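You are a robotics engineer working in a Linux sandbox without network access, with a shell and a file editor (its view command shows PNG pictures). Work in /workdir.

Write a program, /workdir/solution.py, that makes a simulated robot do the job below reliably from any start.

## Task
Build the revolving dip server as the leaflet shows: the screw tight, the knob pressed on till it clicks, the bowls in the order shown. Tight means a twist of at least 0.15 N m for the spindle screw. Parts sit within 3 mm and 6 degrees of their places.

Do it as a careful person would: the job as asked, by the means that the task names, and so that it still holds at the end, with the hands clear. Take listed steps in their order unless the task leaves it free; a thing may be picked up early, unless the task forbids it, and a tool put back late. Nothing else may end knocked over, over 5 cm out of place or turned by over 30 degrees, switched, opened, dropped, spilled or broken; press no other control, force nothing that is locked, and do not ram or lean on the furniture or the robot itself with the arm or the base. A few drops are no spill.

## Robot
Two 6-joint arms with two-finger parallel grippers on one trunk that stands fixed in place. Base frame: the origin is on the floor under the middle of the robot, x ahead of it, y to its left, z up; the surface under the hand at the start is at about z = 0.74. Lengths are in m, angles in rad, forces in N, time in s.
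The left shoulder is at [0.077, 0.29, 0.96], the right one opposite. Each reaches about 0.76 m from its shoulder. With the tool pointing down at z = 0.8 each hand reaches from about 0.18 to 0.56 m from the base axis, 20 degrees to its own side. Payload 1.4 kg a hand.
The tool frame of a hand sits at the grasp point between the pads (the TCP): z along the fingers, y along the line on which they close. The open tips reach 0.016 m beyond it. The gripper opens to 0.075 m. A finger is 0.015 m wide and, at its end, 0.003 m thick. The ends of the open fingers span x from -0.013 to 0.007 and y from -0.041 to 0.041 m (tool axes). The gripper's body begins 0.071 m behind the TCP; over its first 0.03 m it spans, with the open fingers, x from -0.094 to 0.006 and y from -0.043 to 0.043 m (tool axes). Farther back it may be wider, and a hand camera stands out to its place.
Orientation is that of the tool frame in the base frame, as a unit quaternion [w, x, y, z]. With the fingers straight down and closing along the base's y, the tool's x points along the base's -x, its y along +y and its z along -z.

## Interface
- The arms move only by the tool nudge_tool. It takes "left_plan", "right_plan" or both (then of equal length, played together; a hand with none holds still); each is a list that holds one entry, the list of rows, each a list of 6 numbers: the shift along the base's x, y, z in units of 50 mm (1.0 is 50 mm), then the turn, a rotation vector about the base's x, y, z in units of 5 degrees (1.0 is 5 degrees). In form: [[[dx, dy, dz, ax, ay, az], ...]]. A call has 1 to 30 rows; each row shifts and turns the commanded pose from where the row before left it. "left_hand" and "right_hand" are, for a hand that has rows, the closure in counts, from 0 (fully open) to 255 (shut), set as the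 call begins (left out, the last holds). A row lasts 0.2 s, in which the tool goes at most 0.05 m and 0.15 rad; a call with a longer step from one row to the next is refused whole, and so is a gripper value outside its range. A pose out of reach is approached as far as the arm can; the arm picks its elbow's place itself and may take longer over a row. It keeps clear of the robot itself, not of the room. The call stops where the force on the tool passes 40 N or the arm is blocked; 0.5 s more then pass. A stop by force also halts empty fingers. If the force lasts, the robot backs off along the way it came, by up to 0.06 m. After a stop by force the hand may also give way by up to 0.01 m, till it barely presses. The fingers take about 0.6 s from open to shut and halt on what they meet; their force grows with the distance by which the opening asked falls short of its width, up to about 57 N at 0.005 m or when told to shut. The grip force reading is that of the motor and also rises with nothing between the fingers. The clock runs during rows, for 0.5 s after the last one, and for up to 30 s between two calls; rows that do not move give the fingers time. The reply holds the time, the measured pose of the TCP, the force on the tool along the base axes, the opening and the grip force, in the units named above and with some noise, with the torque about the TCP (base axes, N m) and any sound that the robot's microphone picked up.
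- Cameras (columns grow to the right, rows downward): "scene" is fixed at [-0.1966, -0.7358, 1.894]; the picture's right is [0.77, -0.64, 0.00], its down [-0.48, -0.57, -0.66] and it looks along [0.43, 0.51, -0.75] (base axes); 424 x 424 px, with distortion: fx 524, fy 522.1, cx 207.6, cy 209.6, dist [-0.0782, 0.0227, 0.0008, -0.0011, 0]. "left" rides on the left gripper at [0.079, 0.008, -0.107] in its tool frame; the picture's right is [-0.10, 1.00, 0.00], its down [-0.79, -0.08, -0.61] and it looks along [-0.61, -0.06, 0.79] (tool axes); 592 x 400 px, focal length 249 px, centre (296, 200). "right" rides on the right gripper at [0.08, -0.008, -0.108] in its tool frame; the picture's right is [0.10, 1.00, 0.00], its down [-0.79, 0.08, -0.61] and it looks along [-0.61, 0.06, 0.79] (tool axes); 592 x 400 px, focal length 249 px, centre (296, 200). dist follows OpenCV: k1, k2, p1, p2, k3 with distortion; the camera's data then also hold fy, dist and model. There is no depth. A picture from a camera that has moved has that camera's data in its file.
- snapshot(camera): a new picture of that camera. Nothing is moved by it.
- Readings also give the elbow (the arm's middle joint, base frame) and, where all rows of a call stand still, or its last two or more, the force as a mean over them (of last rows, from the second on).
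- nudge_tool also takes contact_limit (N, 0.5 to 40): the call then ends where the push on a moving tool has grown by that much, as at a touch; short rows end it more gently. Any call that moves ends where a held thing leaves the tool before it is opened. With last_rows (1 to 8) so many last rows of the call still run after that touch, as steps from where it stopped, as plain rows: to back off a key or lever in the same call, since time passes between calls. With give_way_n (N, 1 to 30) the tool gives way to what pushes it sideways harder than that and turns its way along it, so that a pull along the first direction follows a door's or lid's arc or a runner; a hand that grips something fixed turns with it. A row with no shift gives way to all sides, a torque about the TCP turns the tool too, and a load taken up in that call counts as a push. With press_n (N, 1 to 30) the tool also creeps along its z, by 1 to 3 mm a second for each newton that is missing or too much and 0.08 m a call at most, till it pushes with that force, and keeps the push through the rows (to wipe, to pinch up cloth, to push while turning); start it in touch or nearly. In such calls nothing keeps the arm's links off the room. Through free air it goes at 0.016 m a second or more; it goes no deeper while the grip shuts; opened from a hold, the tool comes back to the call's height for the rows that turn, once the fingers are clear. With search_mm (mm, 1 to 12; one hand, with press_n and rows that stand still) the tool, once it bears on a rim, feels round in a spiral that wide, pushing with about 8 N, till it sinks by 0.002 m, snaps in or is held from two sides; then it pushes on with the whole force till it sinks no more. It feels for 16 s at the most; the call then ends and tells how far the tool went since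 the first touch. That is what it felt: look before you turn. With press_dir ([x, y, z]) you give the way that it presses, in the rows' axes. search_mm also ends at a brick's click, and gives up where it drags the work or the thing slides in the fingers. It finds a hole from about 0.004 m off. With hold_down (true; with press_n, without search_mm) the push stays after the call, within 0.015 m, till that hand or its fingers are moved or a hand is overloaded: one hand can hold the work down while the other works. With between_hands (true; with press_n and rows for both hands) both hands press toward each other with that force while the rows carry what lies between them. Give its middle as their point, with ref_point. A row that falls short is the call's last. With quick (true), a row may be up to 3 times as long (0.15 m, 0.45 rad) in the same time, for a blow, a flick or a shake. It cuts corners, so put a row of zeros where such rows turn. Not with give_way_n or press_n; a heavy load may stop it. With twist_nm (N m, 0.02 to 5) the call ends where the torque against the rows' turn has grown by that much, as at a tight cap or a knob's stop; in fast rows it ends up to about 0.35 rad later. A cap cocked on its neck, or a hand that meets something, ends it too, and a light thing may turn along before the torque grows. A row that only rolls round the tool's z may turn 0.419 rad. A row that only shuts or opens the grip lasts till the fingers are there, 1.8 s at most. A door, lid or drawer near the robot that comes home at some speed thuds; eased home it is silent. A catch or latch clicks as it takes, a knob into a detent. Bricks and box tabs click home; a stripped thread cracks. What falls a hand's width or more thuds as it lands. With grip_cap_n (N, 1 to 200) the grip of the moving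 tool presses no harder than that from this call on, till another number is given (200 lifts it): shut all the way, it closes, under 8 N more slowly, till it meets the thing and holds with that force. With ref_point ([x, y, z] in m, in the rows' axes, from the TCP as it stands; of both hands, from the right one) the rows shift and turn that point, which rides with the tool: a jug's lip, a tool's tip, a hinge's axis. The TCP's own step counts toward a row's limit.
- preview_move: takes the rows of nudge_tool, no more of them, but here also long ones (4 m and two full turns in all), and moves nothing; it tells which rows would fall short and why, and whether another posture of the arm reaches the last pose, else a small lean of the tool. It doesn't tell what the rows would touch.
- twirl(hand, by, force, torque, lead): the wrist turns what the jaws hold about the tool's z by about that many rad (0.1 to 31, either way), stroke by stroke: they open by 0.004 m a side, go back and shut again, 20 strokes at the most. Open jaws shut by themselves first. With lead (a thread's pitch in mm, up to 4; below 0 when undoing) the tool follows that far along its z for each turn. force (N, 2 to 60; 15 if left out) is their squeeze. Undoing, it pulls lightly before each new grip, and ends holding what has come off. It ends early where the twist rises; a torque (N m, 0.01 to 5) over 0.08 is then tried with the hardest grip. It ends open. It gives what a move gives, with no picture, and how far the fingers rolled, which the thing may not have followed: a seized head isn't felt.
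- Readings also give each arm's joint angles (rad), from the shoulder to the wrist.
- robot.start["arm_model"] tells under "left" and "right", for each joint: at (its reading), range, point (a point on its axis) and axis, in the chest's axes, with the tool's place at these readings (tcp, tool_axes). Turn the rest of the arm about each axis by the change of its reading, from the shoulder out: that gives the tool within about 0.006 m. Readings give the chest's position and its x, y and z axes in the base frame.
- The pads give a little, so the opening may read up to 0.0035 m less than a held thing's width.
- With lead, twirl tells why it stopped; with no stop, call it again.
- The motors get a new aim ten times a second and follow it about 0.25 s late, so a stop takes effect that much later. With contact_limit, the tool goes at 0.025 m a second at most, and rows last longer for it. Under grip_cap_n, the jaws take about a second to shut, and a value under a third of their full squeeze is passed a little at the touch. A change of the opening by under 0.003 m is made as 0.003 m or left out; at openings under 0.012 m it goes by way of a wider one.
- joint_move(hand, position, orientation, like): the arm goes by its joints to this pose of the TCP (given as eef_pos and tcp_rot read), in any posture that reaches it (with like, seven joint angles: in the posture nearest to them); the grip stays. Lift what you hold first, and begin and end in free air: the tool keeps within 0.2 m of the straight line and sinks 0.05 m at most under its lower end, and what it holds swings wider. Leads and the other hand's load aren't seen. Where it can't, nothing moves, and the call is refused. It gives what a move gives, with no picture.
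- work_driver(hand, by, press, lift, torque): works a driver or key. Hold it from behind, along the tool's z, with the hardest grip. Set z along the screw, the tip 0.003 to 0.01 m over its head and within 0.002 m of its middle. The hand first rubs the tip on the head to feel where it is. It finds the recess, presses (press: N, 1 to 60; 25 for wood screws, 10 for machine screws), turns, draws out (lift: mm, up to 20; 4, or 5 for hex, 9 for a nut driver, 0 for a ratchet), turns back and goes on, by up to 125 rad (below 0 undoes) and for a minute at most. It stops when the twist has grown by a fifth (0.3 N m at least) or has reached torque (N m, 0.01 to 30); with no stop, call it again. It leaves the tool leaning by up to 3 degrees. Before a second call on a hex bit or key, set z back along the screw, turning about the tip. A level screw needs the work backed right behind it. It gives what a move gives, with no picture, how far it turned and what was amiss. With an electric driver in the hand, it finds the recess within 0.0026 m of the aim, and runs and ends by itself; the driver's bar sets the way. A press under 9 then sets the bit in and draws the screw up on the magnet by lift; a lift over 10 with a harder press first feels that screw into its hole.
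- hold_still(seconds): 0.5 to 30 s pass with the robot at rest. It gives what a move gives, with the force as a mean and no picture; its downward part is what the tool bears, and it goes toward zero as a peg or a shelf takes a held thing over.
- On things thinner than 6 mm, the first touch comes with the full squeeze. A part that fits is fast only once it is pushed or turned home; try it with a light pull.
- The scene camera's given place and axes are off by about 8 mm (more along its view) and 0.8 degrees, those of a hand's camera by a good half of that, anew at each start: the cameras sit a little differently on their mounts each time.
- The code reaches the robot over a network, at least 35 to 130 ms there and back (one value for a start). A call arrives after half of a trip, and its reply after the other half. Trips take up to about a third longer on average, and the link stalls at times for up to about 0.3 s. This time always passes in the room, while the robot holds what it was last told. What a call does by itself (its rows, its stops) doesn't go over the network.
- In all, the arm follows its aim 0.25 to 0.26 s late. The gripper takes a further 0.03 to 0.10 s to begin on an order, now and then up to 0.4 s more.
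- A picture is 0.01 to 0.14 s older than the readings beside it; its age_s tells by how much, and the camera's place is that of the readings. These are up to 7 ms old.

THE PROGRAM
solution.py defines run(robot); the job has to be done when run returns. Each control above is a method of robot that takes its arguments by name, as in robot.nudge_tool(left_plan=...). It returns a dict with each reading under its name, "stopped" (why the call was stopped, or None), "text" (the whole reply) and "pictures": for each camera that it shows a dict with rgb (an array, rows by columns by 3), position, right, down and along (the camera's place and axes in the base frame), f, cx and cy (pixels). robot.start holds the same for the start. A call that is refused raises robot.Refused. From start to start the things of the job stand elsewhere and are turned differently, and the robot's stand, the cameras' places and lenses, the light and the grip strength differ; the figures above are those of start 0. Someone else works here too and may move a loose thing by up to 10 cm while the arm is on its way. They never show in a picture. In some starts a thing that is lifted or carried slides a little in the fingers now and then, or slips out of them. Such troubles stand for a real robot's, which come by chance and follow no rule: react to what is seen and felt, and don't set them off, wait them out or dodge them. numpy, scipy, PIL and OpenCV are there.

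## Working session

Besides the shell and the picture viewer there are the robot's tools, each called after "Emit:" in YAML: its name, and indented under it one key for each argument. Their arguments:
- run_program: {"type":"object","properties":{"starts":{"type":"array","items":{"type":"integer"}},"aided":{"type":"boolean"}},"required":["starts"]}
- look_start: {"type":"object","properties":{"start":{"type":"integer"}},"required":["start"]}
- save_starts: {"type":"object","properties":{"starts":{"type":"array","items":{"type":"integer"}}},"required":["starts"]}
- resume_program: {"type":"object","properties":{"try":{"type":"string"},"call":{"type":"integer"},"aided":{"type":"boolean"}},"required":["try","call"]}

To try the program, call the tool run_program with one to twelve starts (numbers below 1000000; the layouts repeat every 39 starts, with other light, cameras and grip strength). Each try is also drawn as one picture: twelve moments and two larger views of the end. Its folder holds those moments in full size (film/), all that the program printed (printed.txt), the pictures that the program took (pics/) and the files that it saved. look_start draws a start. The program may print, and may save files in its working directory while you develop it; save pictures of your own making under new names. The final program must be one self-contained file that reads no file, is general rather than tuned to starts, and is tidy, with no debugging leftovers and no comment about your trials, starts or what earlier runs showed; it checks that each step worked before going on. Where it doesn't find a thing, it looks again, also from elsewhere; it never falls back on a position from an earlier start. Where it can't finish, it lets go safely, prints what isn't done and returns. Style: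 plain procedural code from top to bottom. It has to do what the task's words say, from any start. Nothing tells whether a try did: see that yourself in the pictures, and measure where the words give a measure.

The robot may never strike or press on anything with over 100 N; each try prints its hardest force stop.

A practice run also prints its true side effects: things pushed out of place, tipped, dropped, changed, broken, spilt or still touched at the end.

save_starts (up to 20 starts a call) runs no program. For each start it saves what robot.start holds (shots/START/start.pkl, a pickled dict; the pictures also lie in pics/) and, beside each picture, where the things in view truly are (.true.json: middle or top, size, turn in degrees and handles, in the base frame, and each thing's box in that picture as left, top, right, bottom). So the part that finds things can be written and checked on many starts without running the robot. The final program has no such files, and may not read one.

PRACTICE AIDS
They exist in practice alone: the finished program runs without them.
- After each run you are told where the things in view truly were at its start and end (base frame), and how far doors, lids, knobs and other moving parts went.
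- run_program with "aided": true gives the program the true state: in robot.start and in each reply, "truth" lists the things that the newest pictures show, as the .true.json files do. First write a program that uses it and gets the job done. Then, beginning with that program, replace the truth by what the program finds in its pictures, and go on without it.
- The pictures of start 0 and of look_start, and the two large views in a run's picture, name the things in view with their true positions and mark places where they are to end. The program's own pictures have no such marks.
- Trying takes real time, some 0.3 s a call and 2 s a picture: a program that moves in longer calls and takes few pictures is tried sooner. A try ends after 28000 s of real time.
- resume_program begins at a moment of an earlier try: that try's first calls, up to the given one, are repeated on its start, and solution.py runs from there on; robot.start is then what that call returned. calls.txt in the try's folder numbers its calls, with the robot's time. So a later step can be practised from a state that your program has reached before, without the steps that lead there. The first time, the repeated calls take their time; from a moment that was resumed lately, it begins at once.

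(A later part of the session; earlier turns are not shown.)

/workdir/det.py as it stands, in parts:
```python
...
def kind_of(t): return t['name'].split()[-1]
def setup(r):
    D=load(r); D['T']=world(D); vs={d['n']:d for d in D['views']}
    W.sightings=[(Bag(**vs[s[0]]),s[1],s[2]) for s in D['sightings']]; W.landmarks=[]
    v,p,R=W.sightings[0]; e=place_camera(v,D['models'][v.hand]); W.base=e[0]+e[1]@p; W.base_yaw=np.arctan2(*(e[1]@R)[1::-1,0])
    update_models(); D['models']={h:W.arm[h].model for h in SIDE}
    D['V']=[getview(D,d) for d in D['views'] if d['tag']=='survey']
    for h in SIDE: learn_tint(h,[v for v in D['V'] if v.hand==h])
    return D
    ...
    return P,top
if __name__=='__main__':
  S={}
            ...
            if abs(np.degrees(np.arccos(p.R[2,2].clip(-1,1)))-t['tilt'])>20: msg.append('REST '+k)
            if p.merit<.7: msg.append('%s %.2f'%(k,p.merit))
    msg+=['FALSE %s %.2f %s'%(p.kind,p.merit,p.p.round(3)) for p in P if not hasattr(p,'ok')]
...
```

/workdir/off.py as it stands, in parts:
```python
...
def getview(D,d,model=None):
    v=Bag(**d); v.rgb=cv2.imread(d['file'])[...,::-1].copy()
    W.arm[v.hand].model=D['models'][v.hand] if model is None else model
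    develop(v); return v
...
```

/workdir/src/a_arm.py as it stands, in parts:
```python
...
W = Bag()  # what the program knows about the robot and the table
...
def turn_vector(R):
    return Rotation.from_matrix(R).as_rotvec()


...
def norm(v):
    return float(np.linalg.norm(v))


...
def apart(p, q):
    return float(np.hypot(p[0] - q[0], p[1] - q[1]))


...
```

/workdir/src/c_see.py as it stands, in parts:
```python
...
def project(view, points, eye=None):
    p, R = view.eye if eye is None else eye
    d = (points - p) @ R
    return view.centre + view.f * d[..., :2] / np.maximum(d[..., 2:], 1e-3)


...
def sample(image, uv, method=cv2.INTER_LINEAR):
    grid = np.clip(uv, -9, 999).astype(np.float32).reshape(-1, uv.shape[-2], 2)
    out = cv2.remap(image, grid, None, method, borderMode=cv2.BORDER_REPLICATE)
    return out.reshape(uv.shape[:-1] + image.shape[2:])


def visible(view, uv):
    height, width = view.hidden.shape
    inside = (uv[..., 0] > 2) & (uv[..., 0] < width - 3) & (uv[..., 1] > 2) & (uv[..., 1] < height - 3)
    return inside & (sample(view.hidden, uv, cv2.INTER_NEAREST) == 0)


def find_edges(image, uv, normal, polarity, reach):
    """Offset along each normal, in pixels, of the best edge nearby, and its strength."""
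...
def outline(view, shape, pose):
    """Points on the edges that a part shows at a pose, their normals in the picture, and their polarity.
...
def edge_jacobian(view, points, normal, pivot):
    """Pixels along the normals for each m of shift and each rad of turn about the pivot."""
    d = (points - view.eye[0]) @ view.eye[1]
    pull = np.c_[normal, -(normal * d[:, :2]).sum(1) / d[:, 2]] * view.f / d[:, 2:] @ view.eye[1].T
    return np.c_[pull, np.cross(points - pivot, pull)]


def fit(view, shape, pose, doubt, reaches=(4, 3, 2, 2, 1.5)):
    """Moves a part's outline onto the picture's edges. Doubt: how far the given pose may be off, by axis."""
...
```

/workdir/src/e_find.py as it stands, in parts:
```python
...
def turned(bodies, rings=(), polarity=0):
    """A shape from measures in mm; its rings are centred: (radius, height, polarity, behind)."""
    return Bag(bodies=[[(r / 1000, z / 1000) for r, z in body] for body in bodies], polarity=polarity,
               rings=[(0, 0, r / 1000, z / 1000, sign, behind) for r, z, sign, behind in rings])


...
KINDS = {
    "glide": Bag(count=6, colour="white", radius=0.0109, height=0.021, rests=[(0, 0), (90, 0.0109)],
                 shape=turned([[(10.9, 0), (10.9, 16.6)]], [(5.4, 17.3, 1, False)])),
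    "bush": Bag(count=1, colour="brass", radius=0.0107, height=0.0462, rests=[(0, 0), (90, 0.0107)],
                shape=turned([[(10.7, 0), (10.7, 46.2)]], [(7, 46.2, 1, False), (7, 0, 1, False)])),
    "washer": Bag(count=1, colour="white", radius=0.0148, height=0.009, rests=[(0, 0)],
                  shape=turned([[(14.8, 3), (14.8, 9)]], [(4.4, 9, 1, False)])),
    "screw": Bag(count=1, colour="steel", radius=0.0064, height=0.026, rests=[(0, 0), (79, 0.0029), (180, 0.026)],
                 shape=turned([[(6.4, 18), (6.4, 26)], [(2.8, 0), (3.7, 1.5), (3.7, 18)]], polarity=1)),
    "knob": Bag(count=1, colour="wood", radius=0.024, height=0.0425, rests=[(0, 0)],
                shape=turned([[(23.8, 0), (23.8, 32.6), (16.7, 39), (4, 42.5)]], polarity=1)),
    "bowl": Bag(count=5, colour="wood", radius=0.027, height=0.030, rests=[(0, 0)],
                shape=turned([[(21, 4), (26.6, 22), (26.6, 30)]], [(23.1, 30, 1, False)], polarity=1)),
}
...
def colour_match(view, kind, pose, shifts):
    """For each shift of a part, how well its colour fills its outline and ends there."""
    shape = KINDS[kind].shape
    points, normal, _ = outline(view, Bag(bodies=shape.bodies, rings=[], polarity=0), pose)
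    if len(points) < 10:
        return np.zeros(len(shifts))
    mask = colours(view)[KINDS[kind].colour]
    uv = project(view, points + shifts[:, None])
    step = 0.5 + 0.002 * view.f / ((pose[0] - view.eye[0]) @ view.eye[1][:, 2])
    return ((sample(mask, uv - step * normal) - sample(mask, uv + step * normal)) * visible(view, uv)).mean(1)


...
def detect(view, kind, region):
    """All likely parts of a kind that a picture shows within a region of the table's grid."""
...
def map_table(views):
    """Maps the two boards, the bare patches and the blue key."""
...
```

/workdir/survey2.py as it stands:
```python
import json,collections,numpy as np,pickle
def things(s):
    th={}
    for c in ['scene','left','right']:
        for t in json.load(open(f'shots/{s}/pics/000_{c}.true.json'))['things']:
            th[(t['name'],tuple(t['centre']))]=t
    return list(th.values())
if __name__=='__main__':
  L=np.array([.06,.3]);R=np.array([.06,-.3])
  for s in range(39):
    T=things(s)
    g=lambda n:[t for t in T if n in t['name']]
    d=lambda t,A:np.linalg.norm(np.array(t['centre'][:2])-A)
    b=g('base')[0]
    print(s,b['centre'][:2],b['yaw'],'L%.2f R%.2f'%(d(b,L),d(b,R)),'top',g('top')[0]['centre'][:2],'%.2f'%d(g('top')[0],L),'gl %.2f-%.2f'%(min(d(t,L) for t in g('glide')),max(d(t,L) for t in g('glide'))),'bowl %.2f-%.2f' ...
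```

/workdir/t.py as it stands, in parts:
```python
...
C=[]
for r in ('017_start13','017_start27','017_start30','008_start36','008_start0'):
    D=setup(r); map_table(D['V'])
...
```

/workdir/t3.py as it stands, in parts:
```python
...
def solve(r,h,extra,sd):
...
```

View /workdir/v/a.png

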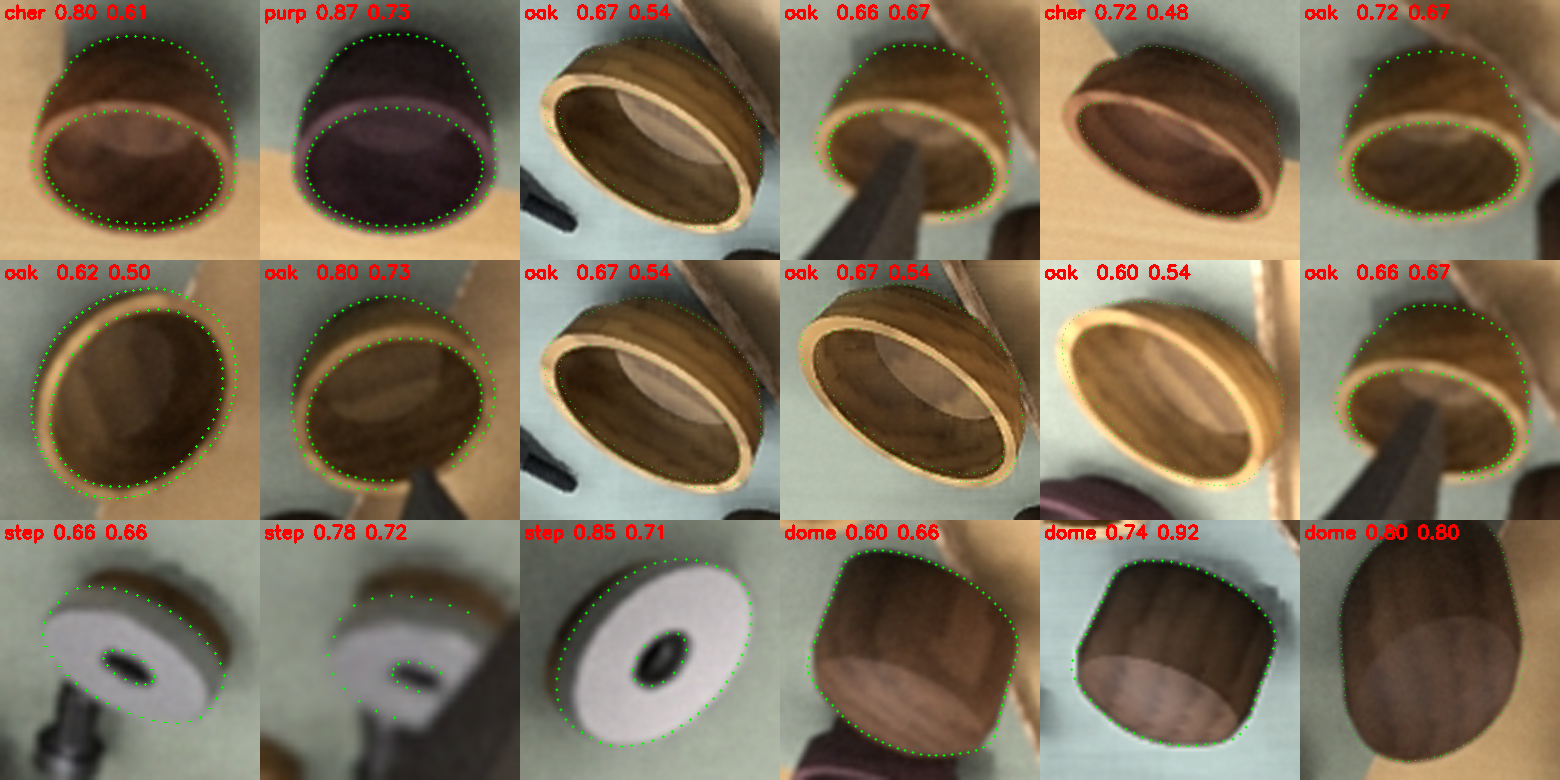

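```bash
cd /workdir && cat > shp.py <<'E'
from det import *
S={'glide':(lambda a:turned([[(a[0],0),(a[0],a[1])]],[(a[2],a[3],1,False)]),[10.9,16.6,5.4,17.3]),
   'bush':(lambda a:turned([[(a[0],0),(a[0],a[1])]],[(a[2],a[1],1,False),(a[2],0,1,False)]),[10.7,46.2,7]),
   'washer':(lambda a:turned([],[(a[0],9,0,False),(a[1],9,1,False)]),[14.8,4.4]),
   'screw':(lambda a:turned([[(a[0],a[1]),(a[0],26)],[(a[2],0),(a[3],1.5),(a[3],a[1])]],polarity=1),[6.4,18,2.8,3.7]),
   'knob':(lambda a:turned([[(a[0],0),(a[0],a[1]),(a[2],a[3]),(4,42.5)]],polarity=1),[23.8,32.6,16.7,39]),
   'bowl':(lambda a:turned([[(a[0],0),(a[1],8),(a[2],19),(a[3],30)]],[(a[4],30,1,False)]),[18,23,25.5,27,24])}
def shapefit(name,C):
    f,a=S[name]; a=np.array(a,float); a0=a.copy(); doubt=np.array([.004,.004,.001,.01,.01,.1])
    for it in range(6):
        H=np.eye(len(a))/3**2; g=(a0-a)/3**2; sc=[]
        for v,pose in C:
            r=fit(v,f(a),pose,doubt,(3,2,1.5)); sc.append(r.score)
            if r.score<.45: continue
            P,N,pol=outline(v,f(a),(r.p,r.R)); uv=project(v,P); off,st=find_edges(v.image,uv,N,pol,2)
            J=edge_jacobian(v,P,N,r.p); Js=[]
            for i in range(len(a)):
                ds=[]
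                for sg in (1,-1):
                    b=a.copy(); b[i]+=sg*.4; u2=project(v,outline(v,f(b),(r.p,r.R))[0]); k=np.linalg.norm(uv[:,None]-u2,axis=2).argmin(1); ds.append(((u2[k]-uv)*N).sum(1))
                Js.append((ds[0]-ds[1])/.8)
            Js=np.array(Js).T; w=np.clip(st/.04,0,1)/(1+(off/.7)**2)/.5**2
            A=(J.T*w)@J+np.diag(1/doubt**2); B=(J.T*w)@Js; gp=(J.T*w)@off-np.r_[r.p-pose[0],turn_vector(r.R@pose[1].T)]/doubt**2
            H+=(Js.T*w)@Js-B.T@np.linalg.solve(A,B); g+=(Js.T*w)@off-B.T@np.linalg.solve(A,gp)
        a=a+np.linalg.solve(H,g)
    print(name,len(C),a.round(2),'sd',np.sqrt(np.diag(np.linalg.inv(H))).round(2),'score',np.percentile(sc,[10,50,90]).round(2))
if __name__=='__main__':
  C={k:[] for k in S}
  for r in ('017_start13','017_start27','017_start30','017_start17','008_start36','008_start0','008_start15','008_start5'):
    D=setup(r); map_table(D['V'])
    for d in D['views']:
        if d['tag']=='begin': continue
        v=getview(D,d)
        for k in S:
            for f in detect(v,k,W.region):
                t=min(D['T'],key=lambda t:apart(t['centre'],f.p))
                if kind_of(t)==k and apart(t['centre'],f.p)<.035 and f.merit>.58 and abs(np.degrees(np.arccos(f.R[2,2].clip(-1,1)))-t['tilt'])<9: C[k].append((norm(f.p-v.eye[0]),v,(f.p,f.R)))
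  for k in S: shapefit(k,[c[1:] for c in sorted(C[k],key=lambda c:c[0])[:50]])
E
python3 shp.py
```

```text
glide 50 [10.94 16.62  5.38 17.05] sd [0.02 0.08 0.02 0.07] score [0.84 0.92 0.98]
bush 50 [10.8  45.39  7.06] sd [0.01 0.06 0.02] score [0.63 0.84 0.92]
washer 41 [14.56  3.98] sd [0.02 0.03] score [0.75 0.92 1.  ]
screw 50 [ 6.13 18.37  1.02  3.39] sd [0.03 0.09 0.21 0.03] score [0.68 0.9  1.  ]
knob 41 [23.75 28.38 21.51 35.26] sd [0.03 0.18 0.09 0.12] score [0.87 0.97 1.  ]
bowl 50 [19.42 23.38 26.31 26.57 23.49] sd [0.05 0.04 0.03 0.02 0.02] score [0.54 0.85 0.99]
```

```bash
cd /workdir && python3 - <<'E'
s=open('src/e_find.py').read()
s=s.replace("[(5.4, 17.3, 1, False)]","[(5.4, 17.05, 1, False)]")
s=s.replace("turned([[(10.7, 0), (10.7, 46.2)]], [(7, 46.2, 1, False), (7, 0, 1, False)])","turned([[(10.8, 0), (10.8, 45.8)]], [(7.05, 45.8, 1, False), (7.05, 0, 1, False)])").replace("radius=0.0107, height=0.0462, rests=[(0, 0), (90, 0.0107)]","radius=0.0108, height=0.046, rests=[(0, 0), (90, 0.0108)]")
s=s.replace("turned([[(14.8, 3), (14.8, 9)]], [(4.4, 9, 1, False)])","turned([[(14.6, 8.9), (14.6, 9)]], [(4, 9, 1, False)])")
s=s.replace("turned([[(6.4, 18), (6.4, 26)], [(2.8, 0), (3.7, 1.5), (3.7, 18)]], polarity=1)","turned([[(6.2, 18.2), (6.2, 26)], [(1.5, 0), (3.45, 1.5), (3.45, 18.2)]], polarity=1)")
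s=s.replace("turned([[(23.8, 0), (23.8, 32.6), (16.7, 39), (4, 42.5)]], polarity=1)","turned([[(23.8, 0), (23.8, 31), (20.5, 36), (14, 40), (4, 42.5)]], polarity=1)")
s=s.replace("turned([[(21, 4), (26.6, 22), (26.6, 30)]], [(23.1, 30, 1, False)], polarity=1)","turned([[(19.4, 0), (23.4, 8), (26.3, 19), (26.6, 30)]], [(23.5, 30, 1, False)])")
open('src/e_find.py','w').write(s)
E
python3 det.py '017*' > v/o1.txt & python3 det.py '008*' > v/o2.txt; wait; cat v/o1.txt v/o2.txt
```

```text
017_start13 31s err 2.0 4.4 ['bowl 0.67', 'FALSE knob 0.88 [ 0.221 -0.444  0.748]']
017_start17 28s err 1.3 5.3 ['bowl 0.69', 'FALSE knob 0.79 [ 0.38  -0.142  0.749]']
017_start21 27s err 5.1 13.6 ['bowl 0.63', 'bowl 0.67']
017_start27 29s err 2.1 10.8 []
017_start3 27s err 2.6 4.3 []
017_start30 31s err 2.0 5.3 ['bowl 0.60']
017_start31 29s err 1.3 10.9 ['bowl 0.68']
017_start32 24s err 3.4 10.5 ['glide 0.68', 'bowl 0.69']
008_start0 20s err 2.6 7.7 []
008_start13 18s err 2.1 3.1 ['MISS glide[0.196, 0.203, 0.751]', 'MISS glide[0.242, 0.307, 0.759]', 'MISS glide[0.242, 0.25, 0.759]', 'MISS glide[0.222, 0.123, 0.759]', 'glide 0.63', 'MISS bush[0.225, -0.374, 0.772]', 'washer 0.69', 'bowl 0.61', 'MISS screw[0.37, -0.371, 0.754]']
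008_start15 15s err 2.4 8.7 ['bowl 0.60', 'FALSE knob 0.72 [ 0.511 -0.053  0.75 ]']
008_start17 19s err 2.0 6.9 ['bush 0.61', 'FALSE knob 0.77 [ 0.381 -0.141  0.748]']
008_start22 19s err 1.5 1.9 ['glide 0.63', 'bowl 0.67', 'MISS screw[0.317, -0.34, 0.762]', 'FALSE screw 0.68 [ 0.575 -0.245  0.752]']
008_start24 18s err 1.6 4.0 ['MISS glide[0.294, 0.33, 0.751]', 'MISS bush[0.332, -0.211, 0.772]']
008_start30 16s err 1.9 5.1 ['bush 0.61', 'MISS bowl[0.467, -0.326, 0.764]', 'MISS knob[0.441, -0.068, 0.77]', 'FALSE knob 0.80 [ 0.464 -0.323  0.748]']
008_start34 15s err 2.1 3.3 ['MISS glide[0.373, 0.323, 0.759]', 'MISS glide[0.392, 0.25, 0.759]', 'glide 0.65', 'MISS bowl[0.559, -0.476, 0.764]', 'FALSE knob 0.80 [ 0.569 -0.476  0.749]']
008_start36 15s err 2.0 4.9 ['bush 0.62']
008_start5 18s err 1.6 2.7 ['bowl 0.66']
```

```bash
cd /workdir && python3 - <<'E'
s=open('src/e_find.py').read()
s=s.replace('''    step = 0.5 + 0.002 * view.f / ((pose[0] - view.eye[0]) @ view.eye[1][:, 2])
    return ((sample(mask, uv - step * normal) - sample(mask, uv + step * normal)) * visible(view, uv)).mean(1)
''','''    step = normal * (0.5 + 0.002 * view.f / ((pose[0] - view.eye[0]) @ view.eye[1][:, 2]))
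    inside = uv - step * max(1, KINDS[kind].radius / 0.01)
    return ((sample(mask, inside) - sample(mask, uv + step)) * visible(view, uv)).mean(1)
''')
s=s.replace('''"knob": Bag(count=1, colour="wood"''','''"knob": Bag(count=1, colour="brown"''')
s=s.replace('''                     wood=(''','''                     brown=(abs(pink - 0.115) < 0.07) & (abs(warm - 0.19) < 0.11),
                     wood=(''')
open('src/e_find.py','w').write(s)
s=open('det.py').read()
s=s.replace("            if p.merit<.7","            if norm(E[-1][:2])>.007: msg.append('%s off %s'%(k,(E[-1][:2]*1e3).round()))\n            if p.merit<.7")
open('det.py','w').write(s)
E
python3 det.py '017*' > v/o1.txt & python3 det.py '008_start[23]*' > v/o2.txt; wait; cat v/o1.txt v/o2.txt
```

```text
017_start13 26s err 2.1 4.7 ['FALSE knob 0.74 [ 0.22  -0.443  0.748]']
017_start17 26s err 1.3 6.0 ['FALSE knob 0.91 [ 0.381 -0.14   0.748]']
017_start21 26s err 4.8 14.6 ['bush off [ 6. -8.]', 'bowl off [11. 10.]']
017_start27 25s err 1.9 3.7 []
017_start3 26s err 2.5 4.3 []
017_start30 27s err 1.9 5.7 []
017_start31 26s err 1.3 10.9 ['bowl off [9. 1.]', 'bowl off [7. 9.]']
017_start32 22s err 3.5 4.5 ['glide 0.66']
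008_start22 16s err 1.5 2.0 ['glide 0.63', 'MISS screw[0.317, -0.34, 0.762]']
008_start24 16s err 1.6 3.9 ['MISS glide[0.294, 0.33, 0.751]', 'MISS bush[0.332, -0.211, 0.772]']
008_start30 16s err 2.4 5.3 ['bush 0.64']
008_start34 15s err 2.2 3.4 ['MISS glide[0.373, 0.323, 0.759]', 'MISS glide[0.392, 0.25, 0.759]', 'glide 0.65', 'FALSE knob 0.78 [ 0.517 -0.256  0.75 ]']
008_start36 14s err 2.1 4.9 ['bush 0.64']
```

```bash
cd /workdir && python3 - <<'E'
from survey2 import *
L=np.array([.06,.3]);R=np.array([.06,-.3])
for s in range(39):
    T=things(s); b=np.array([t for t in T if 'base' in t['name']][0]['centre'][:2]); c=b-[.12,0]
    n=lambda a:'%.2f'%np.linalg.norm(a)
    print(s,b.round(2),n(b-L),n(b-R),'>',n(c-L),n(c-R),end=' | ' if s%3<2 else '\n')
E
cat src/x2.py | grep -n -i -A14 'drag' | head -40; grep -n -i 'stroke' -A22 src/x3.py | head -50
```

```text
0 [0.36 0.06] 0.39 0.47 > 0.31 0.40 | 1 [0.37 0.05] 0.40 0.47 > 0.31 0.40 | 2 [0.54 0.05] 0.54 0.59 > 0.44 0.50
3 [0.37 0.09] 0.37 0.50 > 0.28 0.43 | 4 [0.54 0.11] 0.51 0.63 > 0.40 0.54 | 5 [0.52 0.11] 0.49 0.61 > 0.39 0.53
6 [0.41 0.16] 0.38 0.57 > 0.27 0.51 | 7 [0.55 0.01] 0.57 0.58 > 0.47 0.48 | 8 [0.42 0.06] 0.43 0.51 > 0.34 0.43
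9 [0.46 0.06] 0.47 0.54 > 0.37 0.46 | 10 [0.51 0.11] 0.49 0.61 > 0.38 0.53 | 11 [0.48 0.16] 0.44 0.62 > 0.33 0.55
12 [0.47 0.06] 0.48 0.55 > 0.38 0.46 | 13 [ 0.45 -0.05] 0.52 0.47 > 0.44 0.37 | 14 [0.4 0.1] 0.40 0.52 > 0.30 0.45
15 [0.55 0.17] 0.51 0.68 > 0.40 0.60 | 16 [0.49 0.03] 0.50 0.54 > 0.41 0.45 | 17 [0.44 0.05] 0.46 0.52 > 0.36 0.43
18 [0.54 0.13] 0.51 0.64 > 0.39 0.56 | 19 [ 0.47 -0.04] 0.54 0.49 > 0.45 0.39 | 20 [ 0.49 -0.01] 0.53 0.52 > 0.44 0.43
21 [ 0.53 -0.02] 0.57 0.54 > 0.47 0.44 | 22 [0.44 0.05] 0.45 0.51 > 0.36 0.43 | 23 [0.57 0.04] 0.57 0.62 > 0.47 0.52
24 [ 0.55 -0.05] 0.60 0.55 > 0.50 0.44 | 25 [ 0.5  -0.04] 0.55 0.51 > 0.46 0.41 | 26 [0.57 0.13] 0.54 0.67 > 0.43 0.58
27 [0.47 0.11] 0.45 0.58 > 0.35 0.50 | 28 [0.56 0.04] 0.56 0.60 > 0.46 0.51 | 29 [0.55 0.05] 0.55 0.60 > 0.45 0.51
30 [0.48 0.12] 0.45 0.59 > 0.35 0.51 | 31 [0.45 0.05] 0.46 0.53 > 0.37 0.45 | 32 [ 0.51 -0.06] 0.58 0.51 > 0.49 0.41
33 [0.45 0.11] 0.43 0.57 > 0.33 0.50 | 34 [ 0.59 -0.04] 0.63 0.59 > 0.53 0.49 | 35 [ 0.6  -0.04] 0.64 0.59 > 0.54 0.49
36 [0.63 0.06] 0.62 0.67 > 0.51 0.58 | 37 [0.59 0.05] 0.59 0.64 > 0.48 0.54 | 38 [0.5 0.1] 0.48 0.59 > 0.37 0.51
36:        slide(h, goal, R, .01); st(h, 'dragged'); send(h, still(2), .05); slide(h, goal + .05 * UP, R); look(h); note(true('base'))
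37-        park(h); return
38-    glides = [t for t in robot.start['truth'] if 'glide' in t['name']]
39-    for k, (off, mode) in enumerate([(0, 's'), (.002, 's'), (.004, 's'), (0, 'p'), (.001, 'p'), (.002, 'p')]):
40-        c = np.array(glides[k]['centre']); p = at_height(c, .7725)
41-        pocket = W.base + rz(W.base_yaw) @ POCKETS[k]
42-        R = stance(h, at_height(pocket, .785))
43-        note('glide', k, off, mode, 'tilt', np.arcsin(R[:2, 2] @ R[:2, 2] ** 1) , R[:, 2])
44-        tilt = np.arccos(-R[2, 2]); R0 = attitude(bearing(h, p), tilt)
45-        g = grab(h, p, R0, .04)
46-        rel = g[1].T @ (at_height(c, MAT) - g[0]); rel[1] = 0
47-        aim = at_height(pocket, .761) + [off, 0, 0] - R @ rel
48-        swing(h, aim + .045 * UP, R); W.tag = 'over'; look(h)
49-        slide(h, aim + .006 * UP, R, .012); note('settle', settle(h, aim + .004 * UP, R) * 1e3); st(h, 'hover'); W.tag = 'hover'; look(h)
50-        if mode == 's': send(h, still(5), press_n=10, search_mm=5, press_dir=[0, 0, -1])
```

```bash
cd /workdir && grep -v '^STATE' src/x3.py | tail -32 | cut -c1-220; ls runs/014_start22; head -50 runs/014_start22/notes.txt | cut -c1-200
```

```text
    for k in range(2):
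        settle(h, aim + .006 * UP, Rb); W.tag = 'hover ' + name; look(h); t = nearest(name, aim)
        foot = at_height(t['centre'], t['foot_top_z'][0]); note(brief(t)); aim = tool_pose(h)[0] + at_height(seat, entry) - foot
    settle(h, aim + .003 * UP, Rb); st(h, 'hover')
    if search: send(h, still(5), press_n=8, search_mm=4, press_dir=[0, 0, -1]); st(h, 'searched')
    else: slide(h, aim - (entry - seat[2] + .003) * UP, Rb, .004); st(h, 'lowered')
    if press: send(h, still(12), press_n=press, press_dir=[0, 0, -1]); st(h, 'pressed')
    W.tag = 'down ' + name; look(h); note(brief(nearest(name, aim)), 'aim', aim * 1e3)
    return Rb
def leave(h, name, w, R):
    p = tool_pose(h)[0]
    send(h, still(2), w); slide(h, pulled_in(h, p + .05 * UP, R), R, .012); W.tag = 'after ' + name; look(h); note(brief(nearest(name, p)), brief(true('base')[0]) if true('base') else '')
    if true('base'): W.base = at_height(true('base')[0]['centre'], TABLE)
def job(robot):
    W.tag = 'begin'; begin(robot)
    first = find_base()
    for h in (first, [k for k in SIDE if k != first][0]):
        W.tag = 'cal'
        calibrate_arm(h, [(.25, 0, 0), (.22, 70, 0), (.22, -70, 0), (.24, 0, 30)])
        park(h)
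    pin_base(); save_state(); note('calibrated')
    T = robot.start['truth']; get = lambda n: [t for t in T if n in t['name']]
    foot = lambda t: at_height(t['centre'], t['foot_top_z'][0])
    h = 'left'
    for k, t in enumerate(get('glide')):
        R = move_part(h, 'glide', foot(t), .009, at_height(W.base + rz(W.base_yaw) @ POCKETS[k], .7535), .04, .038, entry=.761); leave(h, 'glide', .034, R)
    park(h); h = 'right'
    R = move_part(h, 'bush', foot(get('bush')[0]), .028, at_height(W.base, .761), .04, .04, entry=.804); leave(h, 'bush', .04, R)
    park(h); h = 'left'
    R = move_part(h, 'top', foot(get('top')[0]), .017, at_height(W.base, .775), .04, .07, cap=50, entry=.807, search=True, floor=.84); leave(h, 'top', .07, R)
    park(h); note('top done'); save_state()
def run(robot): dev_run(robot, job)
calls.txt
film
film.png
log.pkl
notes.txt
pics
printed.txt
solution.py
[1] [np.float64(0.29), np.float64(0.45), np.float64(0.56), np.float64(0.6), np.float64(0.56), np.float64(0.45), np.float64(0.28)]
[4] [-0.1562  1.1028  2.2392]
[5] [-0.8447  0.6577  0.8538]
[7] [('spindle screw', [0.436, 0.046, 0.816], 0, [0.803, 0.829], -38.0), ('server base', [0.436, 0.046, 0.772], 0, [0.74, 0.804], -74.0)]
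[9] at left [434.2  42.2 832.4] F [-0.7, -0.3, 1.7] w 0.0278 gf 0.1000
[10] shut left [433.1  42.1 833.7] F [-1.0, 0.3, 3.7] w 0.0119 gf 22.6000
[12] turned left [436.9  49.3 834. ] F [-1.2, 0.4, 1.0] w 0.0119 gf 28.2000
[12] 532.8000 [0.08, 0.04, 0.07] [-0.599   0.824   1.232   1.098  -0.2218 -1.587 ]
[17] [('spindle screw', [0.436, 0.046, 0.816], 0, [0.803, 0.829], 143.0), ('server base', [0.436, 0.046, 0.772], 0, [0.74, 0.804], -74.0)]
[19] at left [434.6  43.  833.4] F [-0.1, 0.1, 0.3] w 0.0278 gf 0.1000
[20] shut left [433.6  42.9 833.7] F [-1.7, 1.3, 3.5] w 0.0119 gf 23.2000
[22] turned left [436.2  48.3 833.5] F [0.4, 0.9, 3.8] w 0.0118 gf 28.0000
[22] 562.2000 [0.08, 0.08, 0.02] [-0.599   0.826   1.23    1.1    -0.2288 -1.588 ]
[27] [('spindle screw', [0.436, 0.046, 0.815], 0, [0.802, 0.828], -36.0), ('server base', [0.436, 0.046, 0.772], 0, [0.74, 0.804], -74.0)]
[29] at left [435.3  43.4 833.7] F [-0.8, 0.6, 0.5] w 0.0278 gf 0.0000
[30] shut left [434.1  43.4 833.5] F [-2.8, 2.7, 2.1] w 0.0119 gf 23.3000
[32] turned left [436.8  48.8 834. ] F [2.0, -1.6, 2.8] w 0.0119 gf 27.6000
[32] 591.6000 [-0.02, -0.07, 0.06] [-0.597   0.829   1.223   1.105  -0.2338 -1.59  ]
[37] [('spindle screw', [0.436, 0.046, 0.814], 0, [0.801, 0.827], 145.0), ('server base', [0.436, 0.046, 0.772], 0, [0.74, 0.804], -74.0)]
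[39] at left [433.9  42.6 832.7] F [-0.1, -1.0, 1.7] w 0.0278 gf 0.0000
[40] shut left [433.3  42.1 833.9] F [-1.1, 0.7, 2.8] w 0.0119 gf 22.9000
[42] turned left [436.6  48.5 833.7] F [-3.1, 2.1, 0.6] w 0.0119 gf 28.2000
[42] 620.3000 [0.02, 0.0, 0.05] [-0.599   0.831   1.22    1.11   -0.2288 -1.59  ]
[47] [('spindle screw', [0.437, 0.046, 0.814], 0, [0.801, 0.827], -34.0), ('server base', [0.437, 0.046, 0.772], 0, [0.74, 0.804], -74.0)]
[49] at left [435.1  43.7 832.6] F [1.6, -2.4, 2.4] w 0.0278 gf 0.2000
[50] shut left [434.4  43.8 833.8] F [0.2, -1.1, 2.8] w 0.0119 gf 23.8000
[52] turned left [436.3  48.2 833.8] F [-3.6, 1.5, 0.2] w 0.0118 gf 27.3000
[52] 650.3000 [0.06, -0.01, 0.05] [-0.595   0.827   1.227   1.103  -0.2388 -1.592 ]
[57] [('spindle screw', [0.437, 0.046, 0.813], 0, [0.8, 0.826], 149.0), ('server base', [0.437, 0.046, 0.772], 0, [0.74, 0.804], -74.0)]
[59] at left [435.4  43.6 833.4] F [0.8, -0.1, 0.5] w 0.0278 gf 0.0000
[60] shut left [433.9  43.5 833.6] F [-4.3, 2.2, 1.8] w 0.0119 gf 22.6000
[62] turned left [436.3  48.2 833.8] F [-1.9, 0.8, -0.4] w 0.0119 gf 28.7000
[62] 679.6000 [0.09, -0.03, 0.0] [-0.595   0.831   1.22    1.11   -0.2408 -1.597 ]
[67] [('spindle screw', [0.437, 0.046, 0.813], 0, [0.8, 0.826], -28.0), ('server base', [0.437, 0.046, 0.772], 0, [0.74, 0.804], -74.0)]
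[69] at left [435.3  43.3 833. ] F [2.7, -2.3, 3.4] w 0.0280 gf 0.5000
[70] shut left [434.1  43.7 833.6] F [-2.8, 1.7, 0.9] w 0.0119 gf 23.1000
[72] turned left [436.4  48.2 833.9] F [-2.0, 0.6, 0.0] w 0.0118 gf 28.4000
[72] 709.0000 [0.08, -0.03, 0.08] [-0.595   0.838   1.208   1.122  -0.2408 -1.593 ]
[77] [('spindle screw', [0.436, 0.046, 0.812], 0, [0.799, 0.825], 153.0), ('server base', [0.436, 0.046, 0.772], 0, [0.74, 0.804], -74.0)]
[79] at left [434.8  42.4 833.3] F [1.1, -1.2, 1.2] w 0.0278 gf 0.2000
[80] shut left [433.9  42.8 833.7] F [-1.2, 0.2, 2.4] w 0.0119 gf 28.4000
[82] turned left [436.7  48.4 833.9] F [-0.4, 0.9, 0.2] w 0.0118 gf 27.5000
[82] 740.1000 [0.01, -0.06, 0.01] [-0.595   0.836   1.21    1.121  -0.2378 -1.59  ]
[87] [('spindle screw', [0.436, 0.046, 0.811], 0, [0.798, 0.824], -25.0), ('server base', [0.436, 0.046, 0.772], 0, [0.74, 0.804], -74.0)]
[89] at left [434.1  43.  832.4] F [-3.2, 1.4, 1.1] w 0.0278 gf 0.0000
[90] nudge_tool stopped in row 1 (left hand): the force on the tool passed its limit at 40 N (the readings are from after the stop); the commanded pose is now the measured one ['stops so far: 1, the h
[90] shut left [433.6  42.4 834.5] F [0.4, 0.5, -0.1] w 0.0228 gf 0.0000
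[91] nudge_tool None ['stops so far: 1, the hardest at 40 N']
[92] nudge_tool None ['stops so far: 1, the hardest at 40 N']
[92] turned left [437.5  48.9 833.7] F [-1.6, 0.5, 0.6] w 0.0258 gf 0.1000
```

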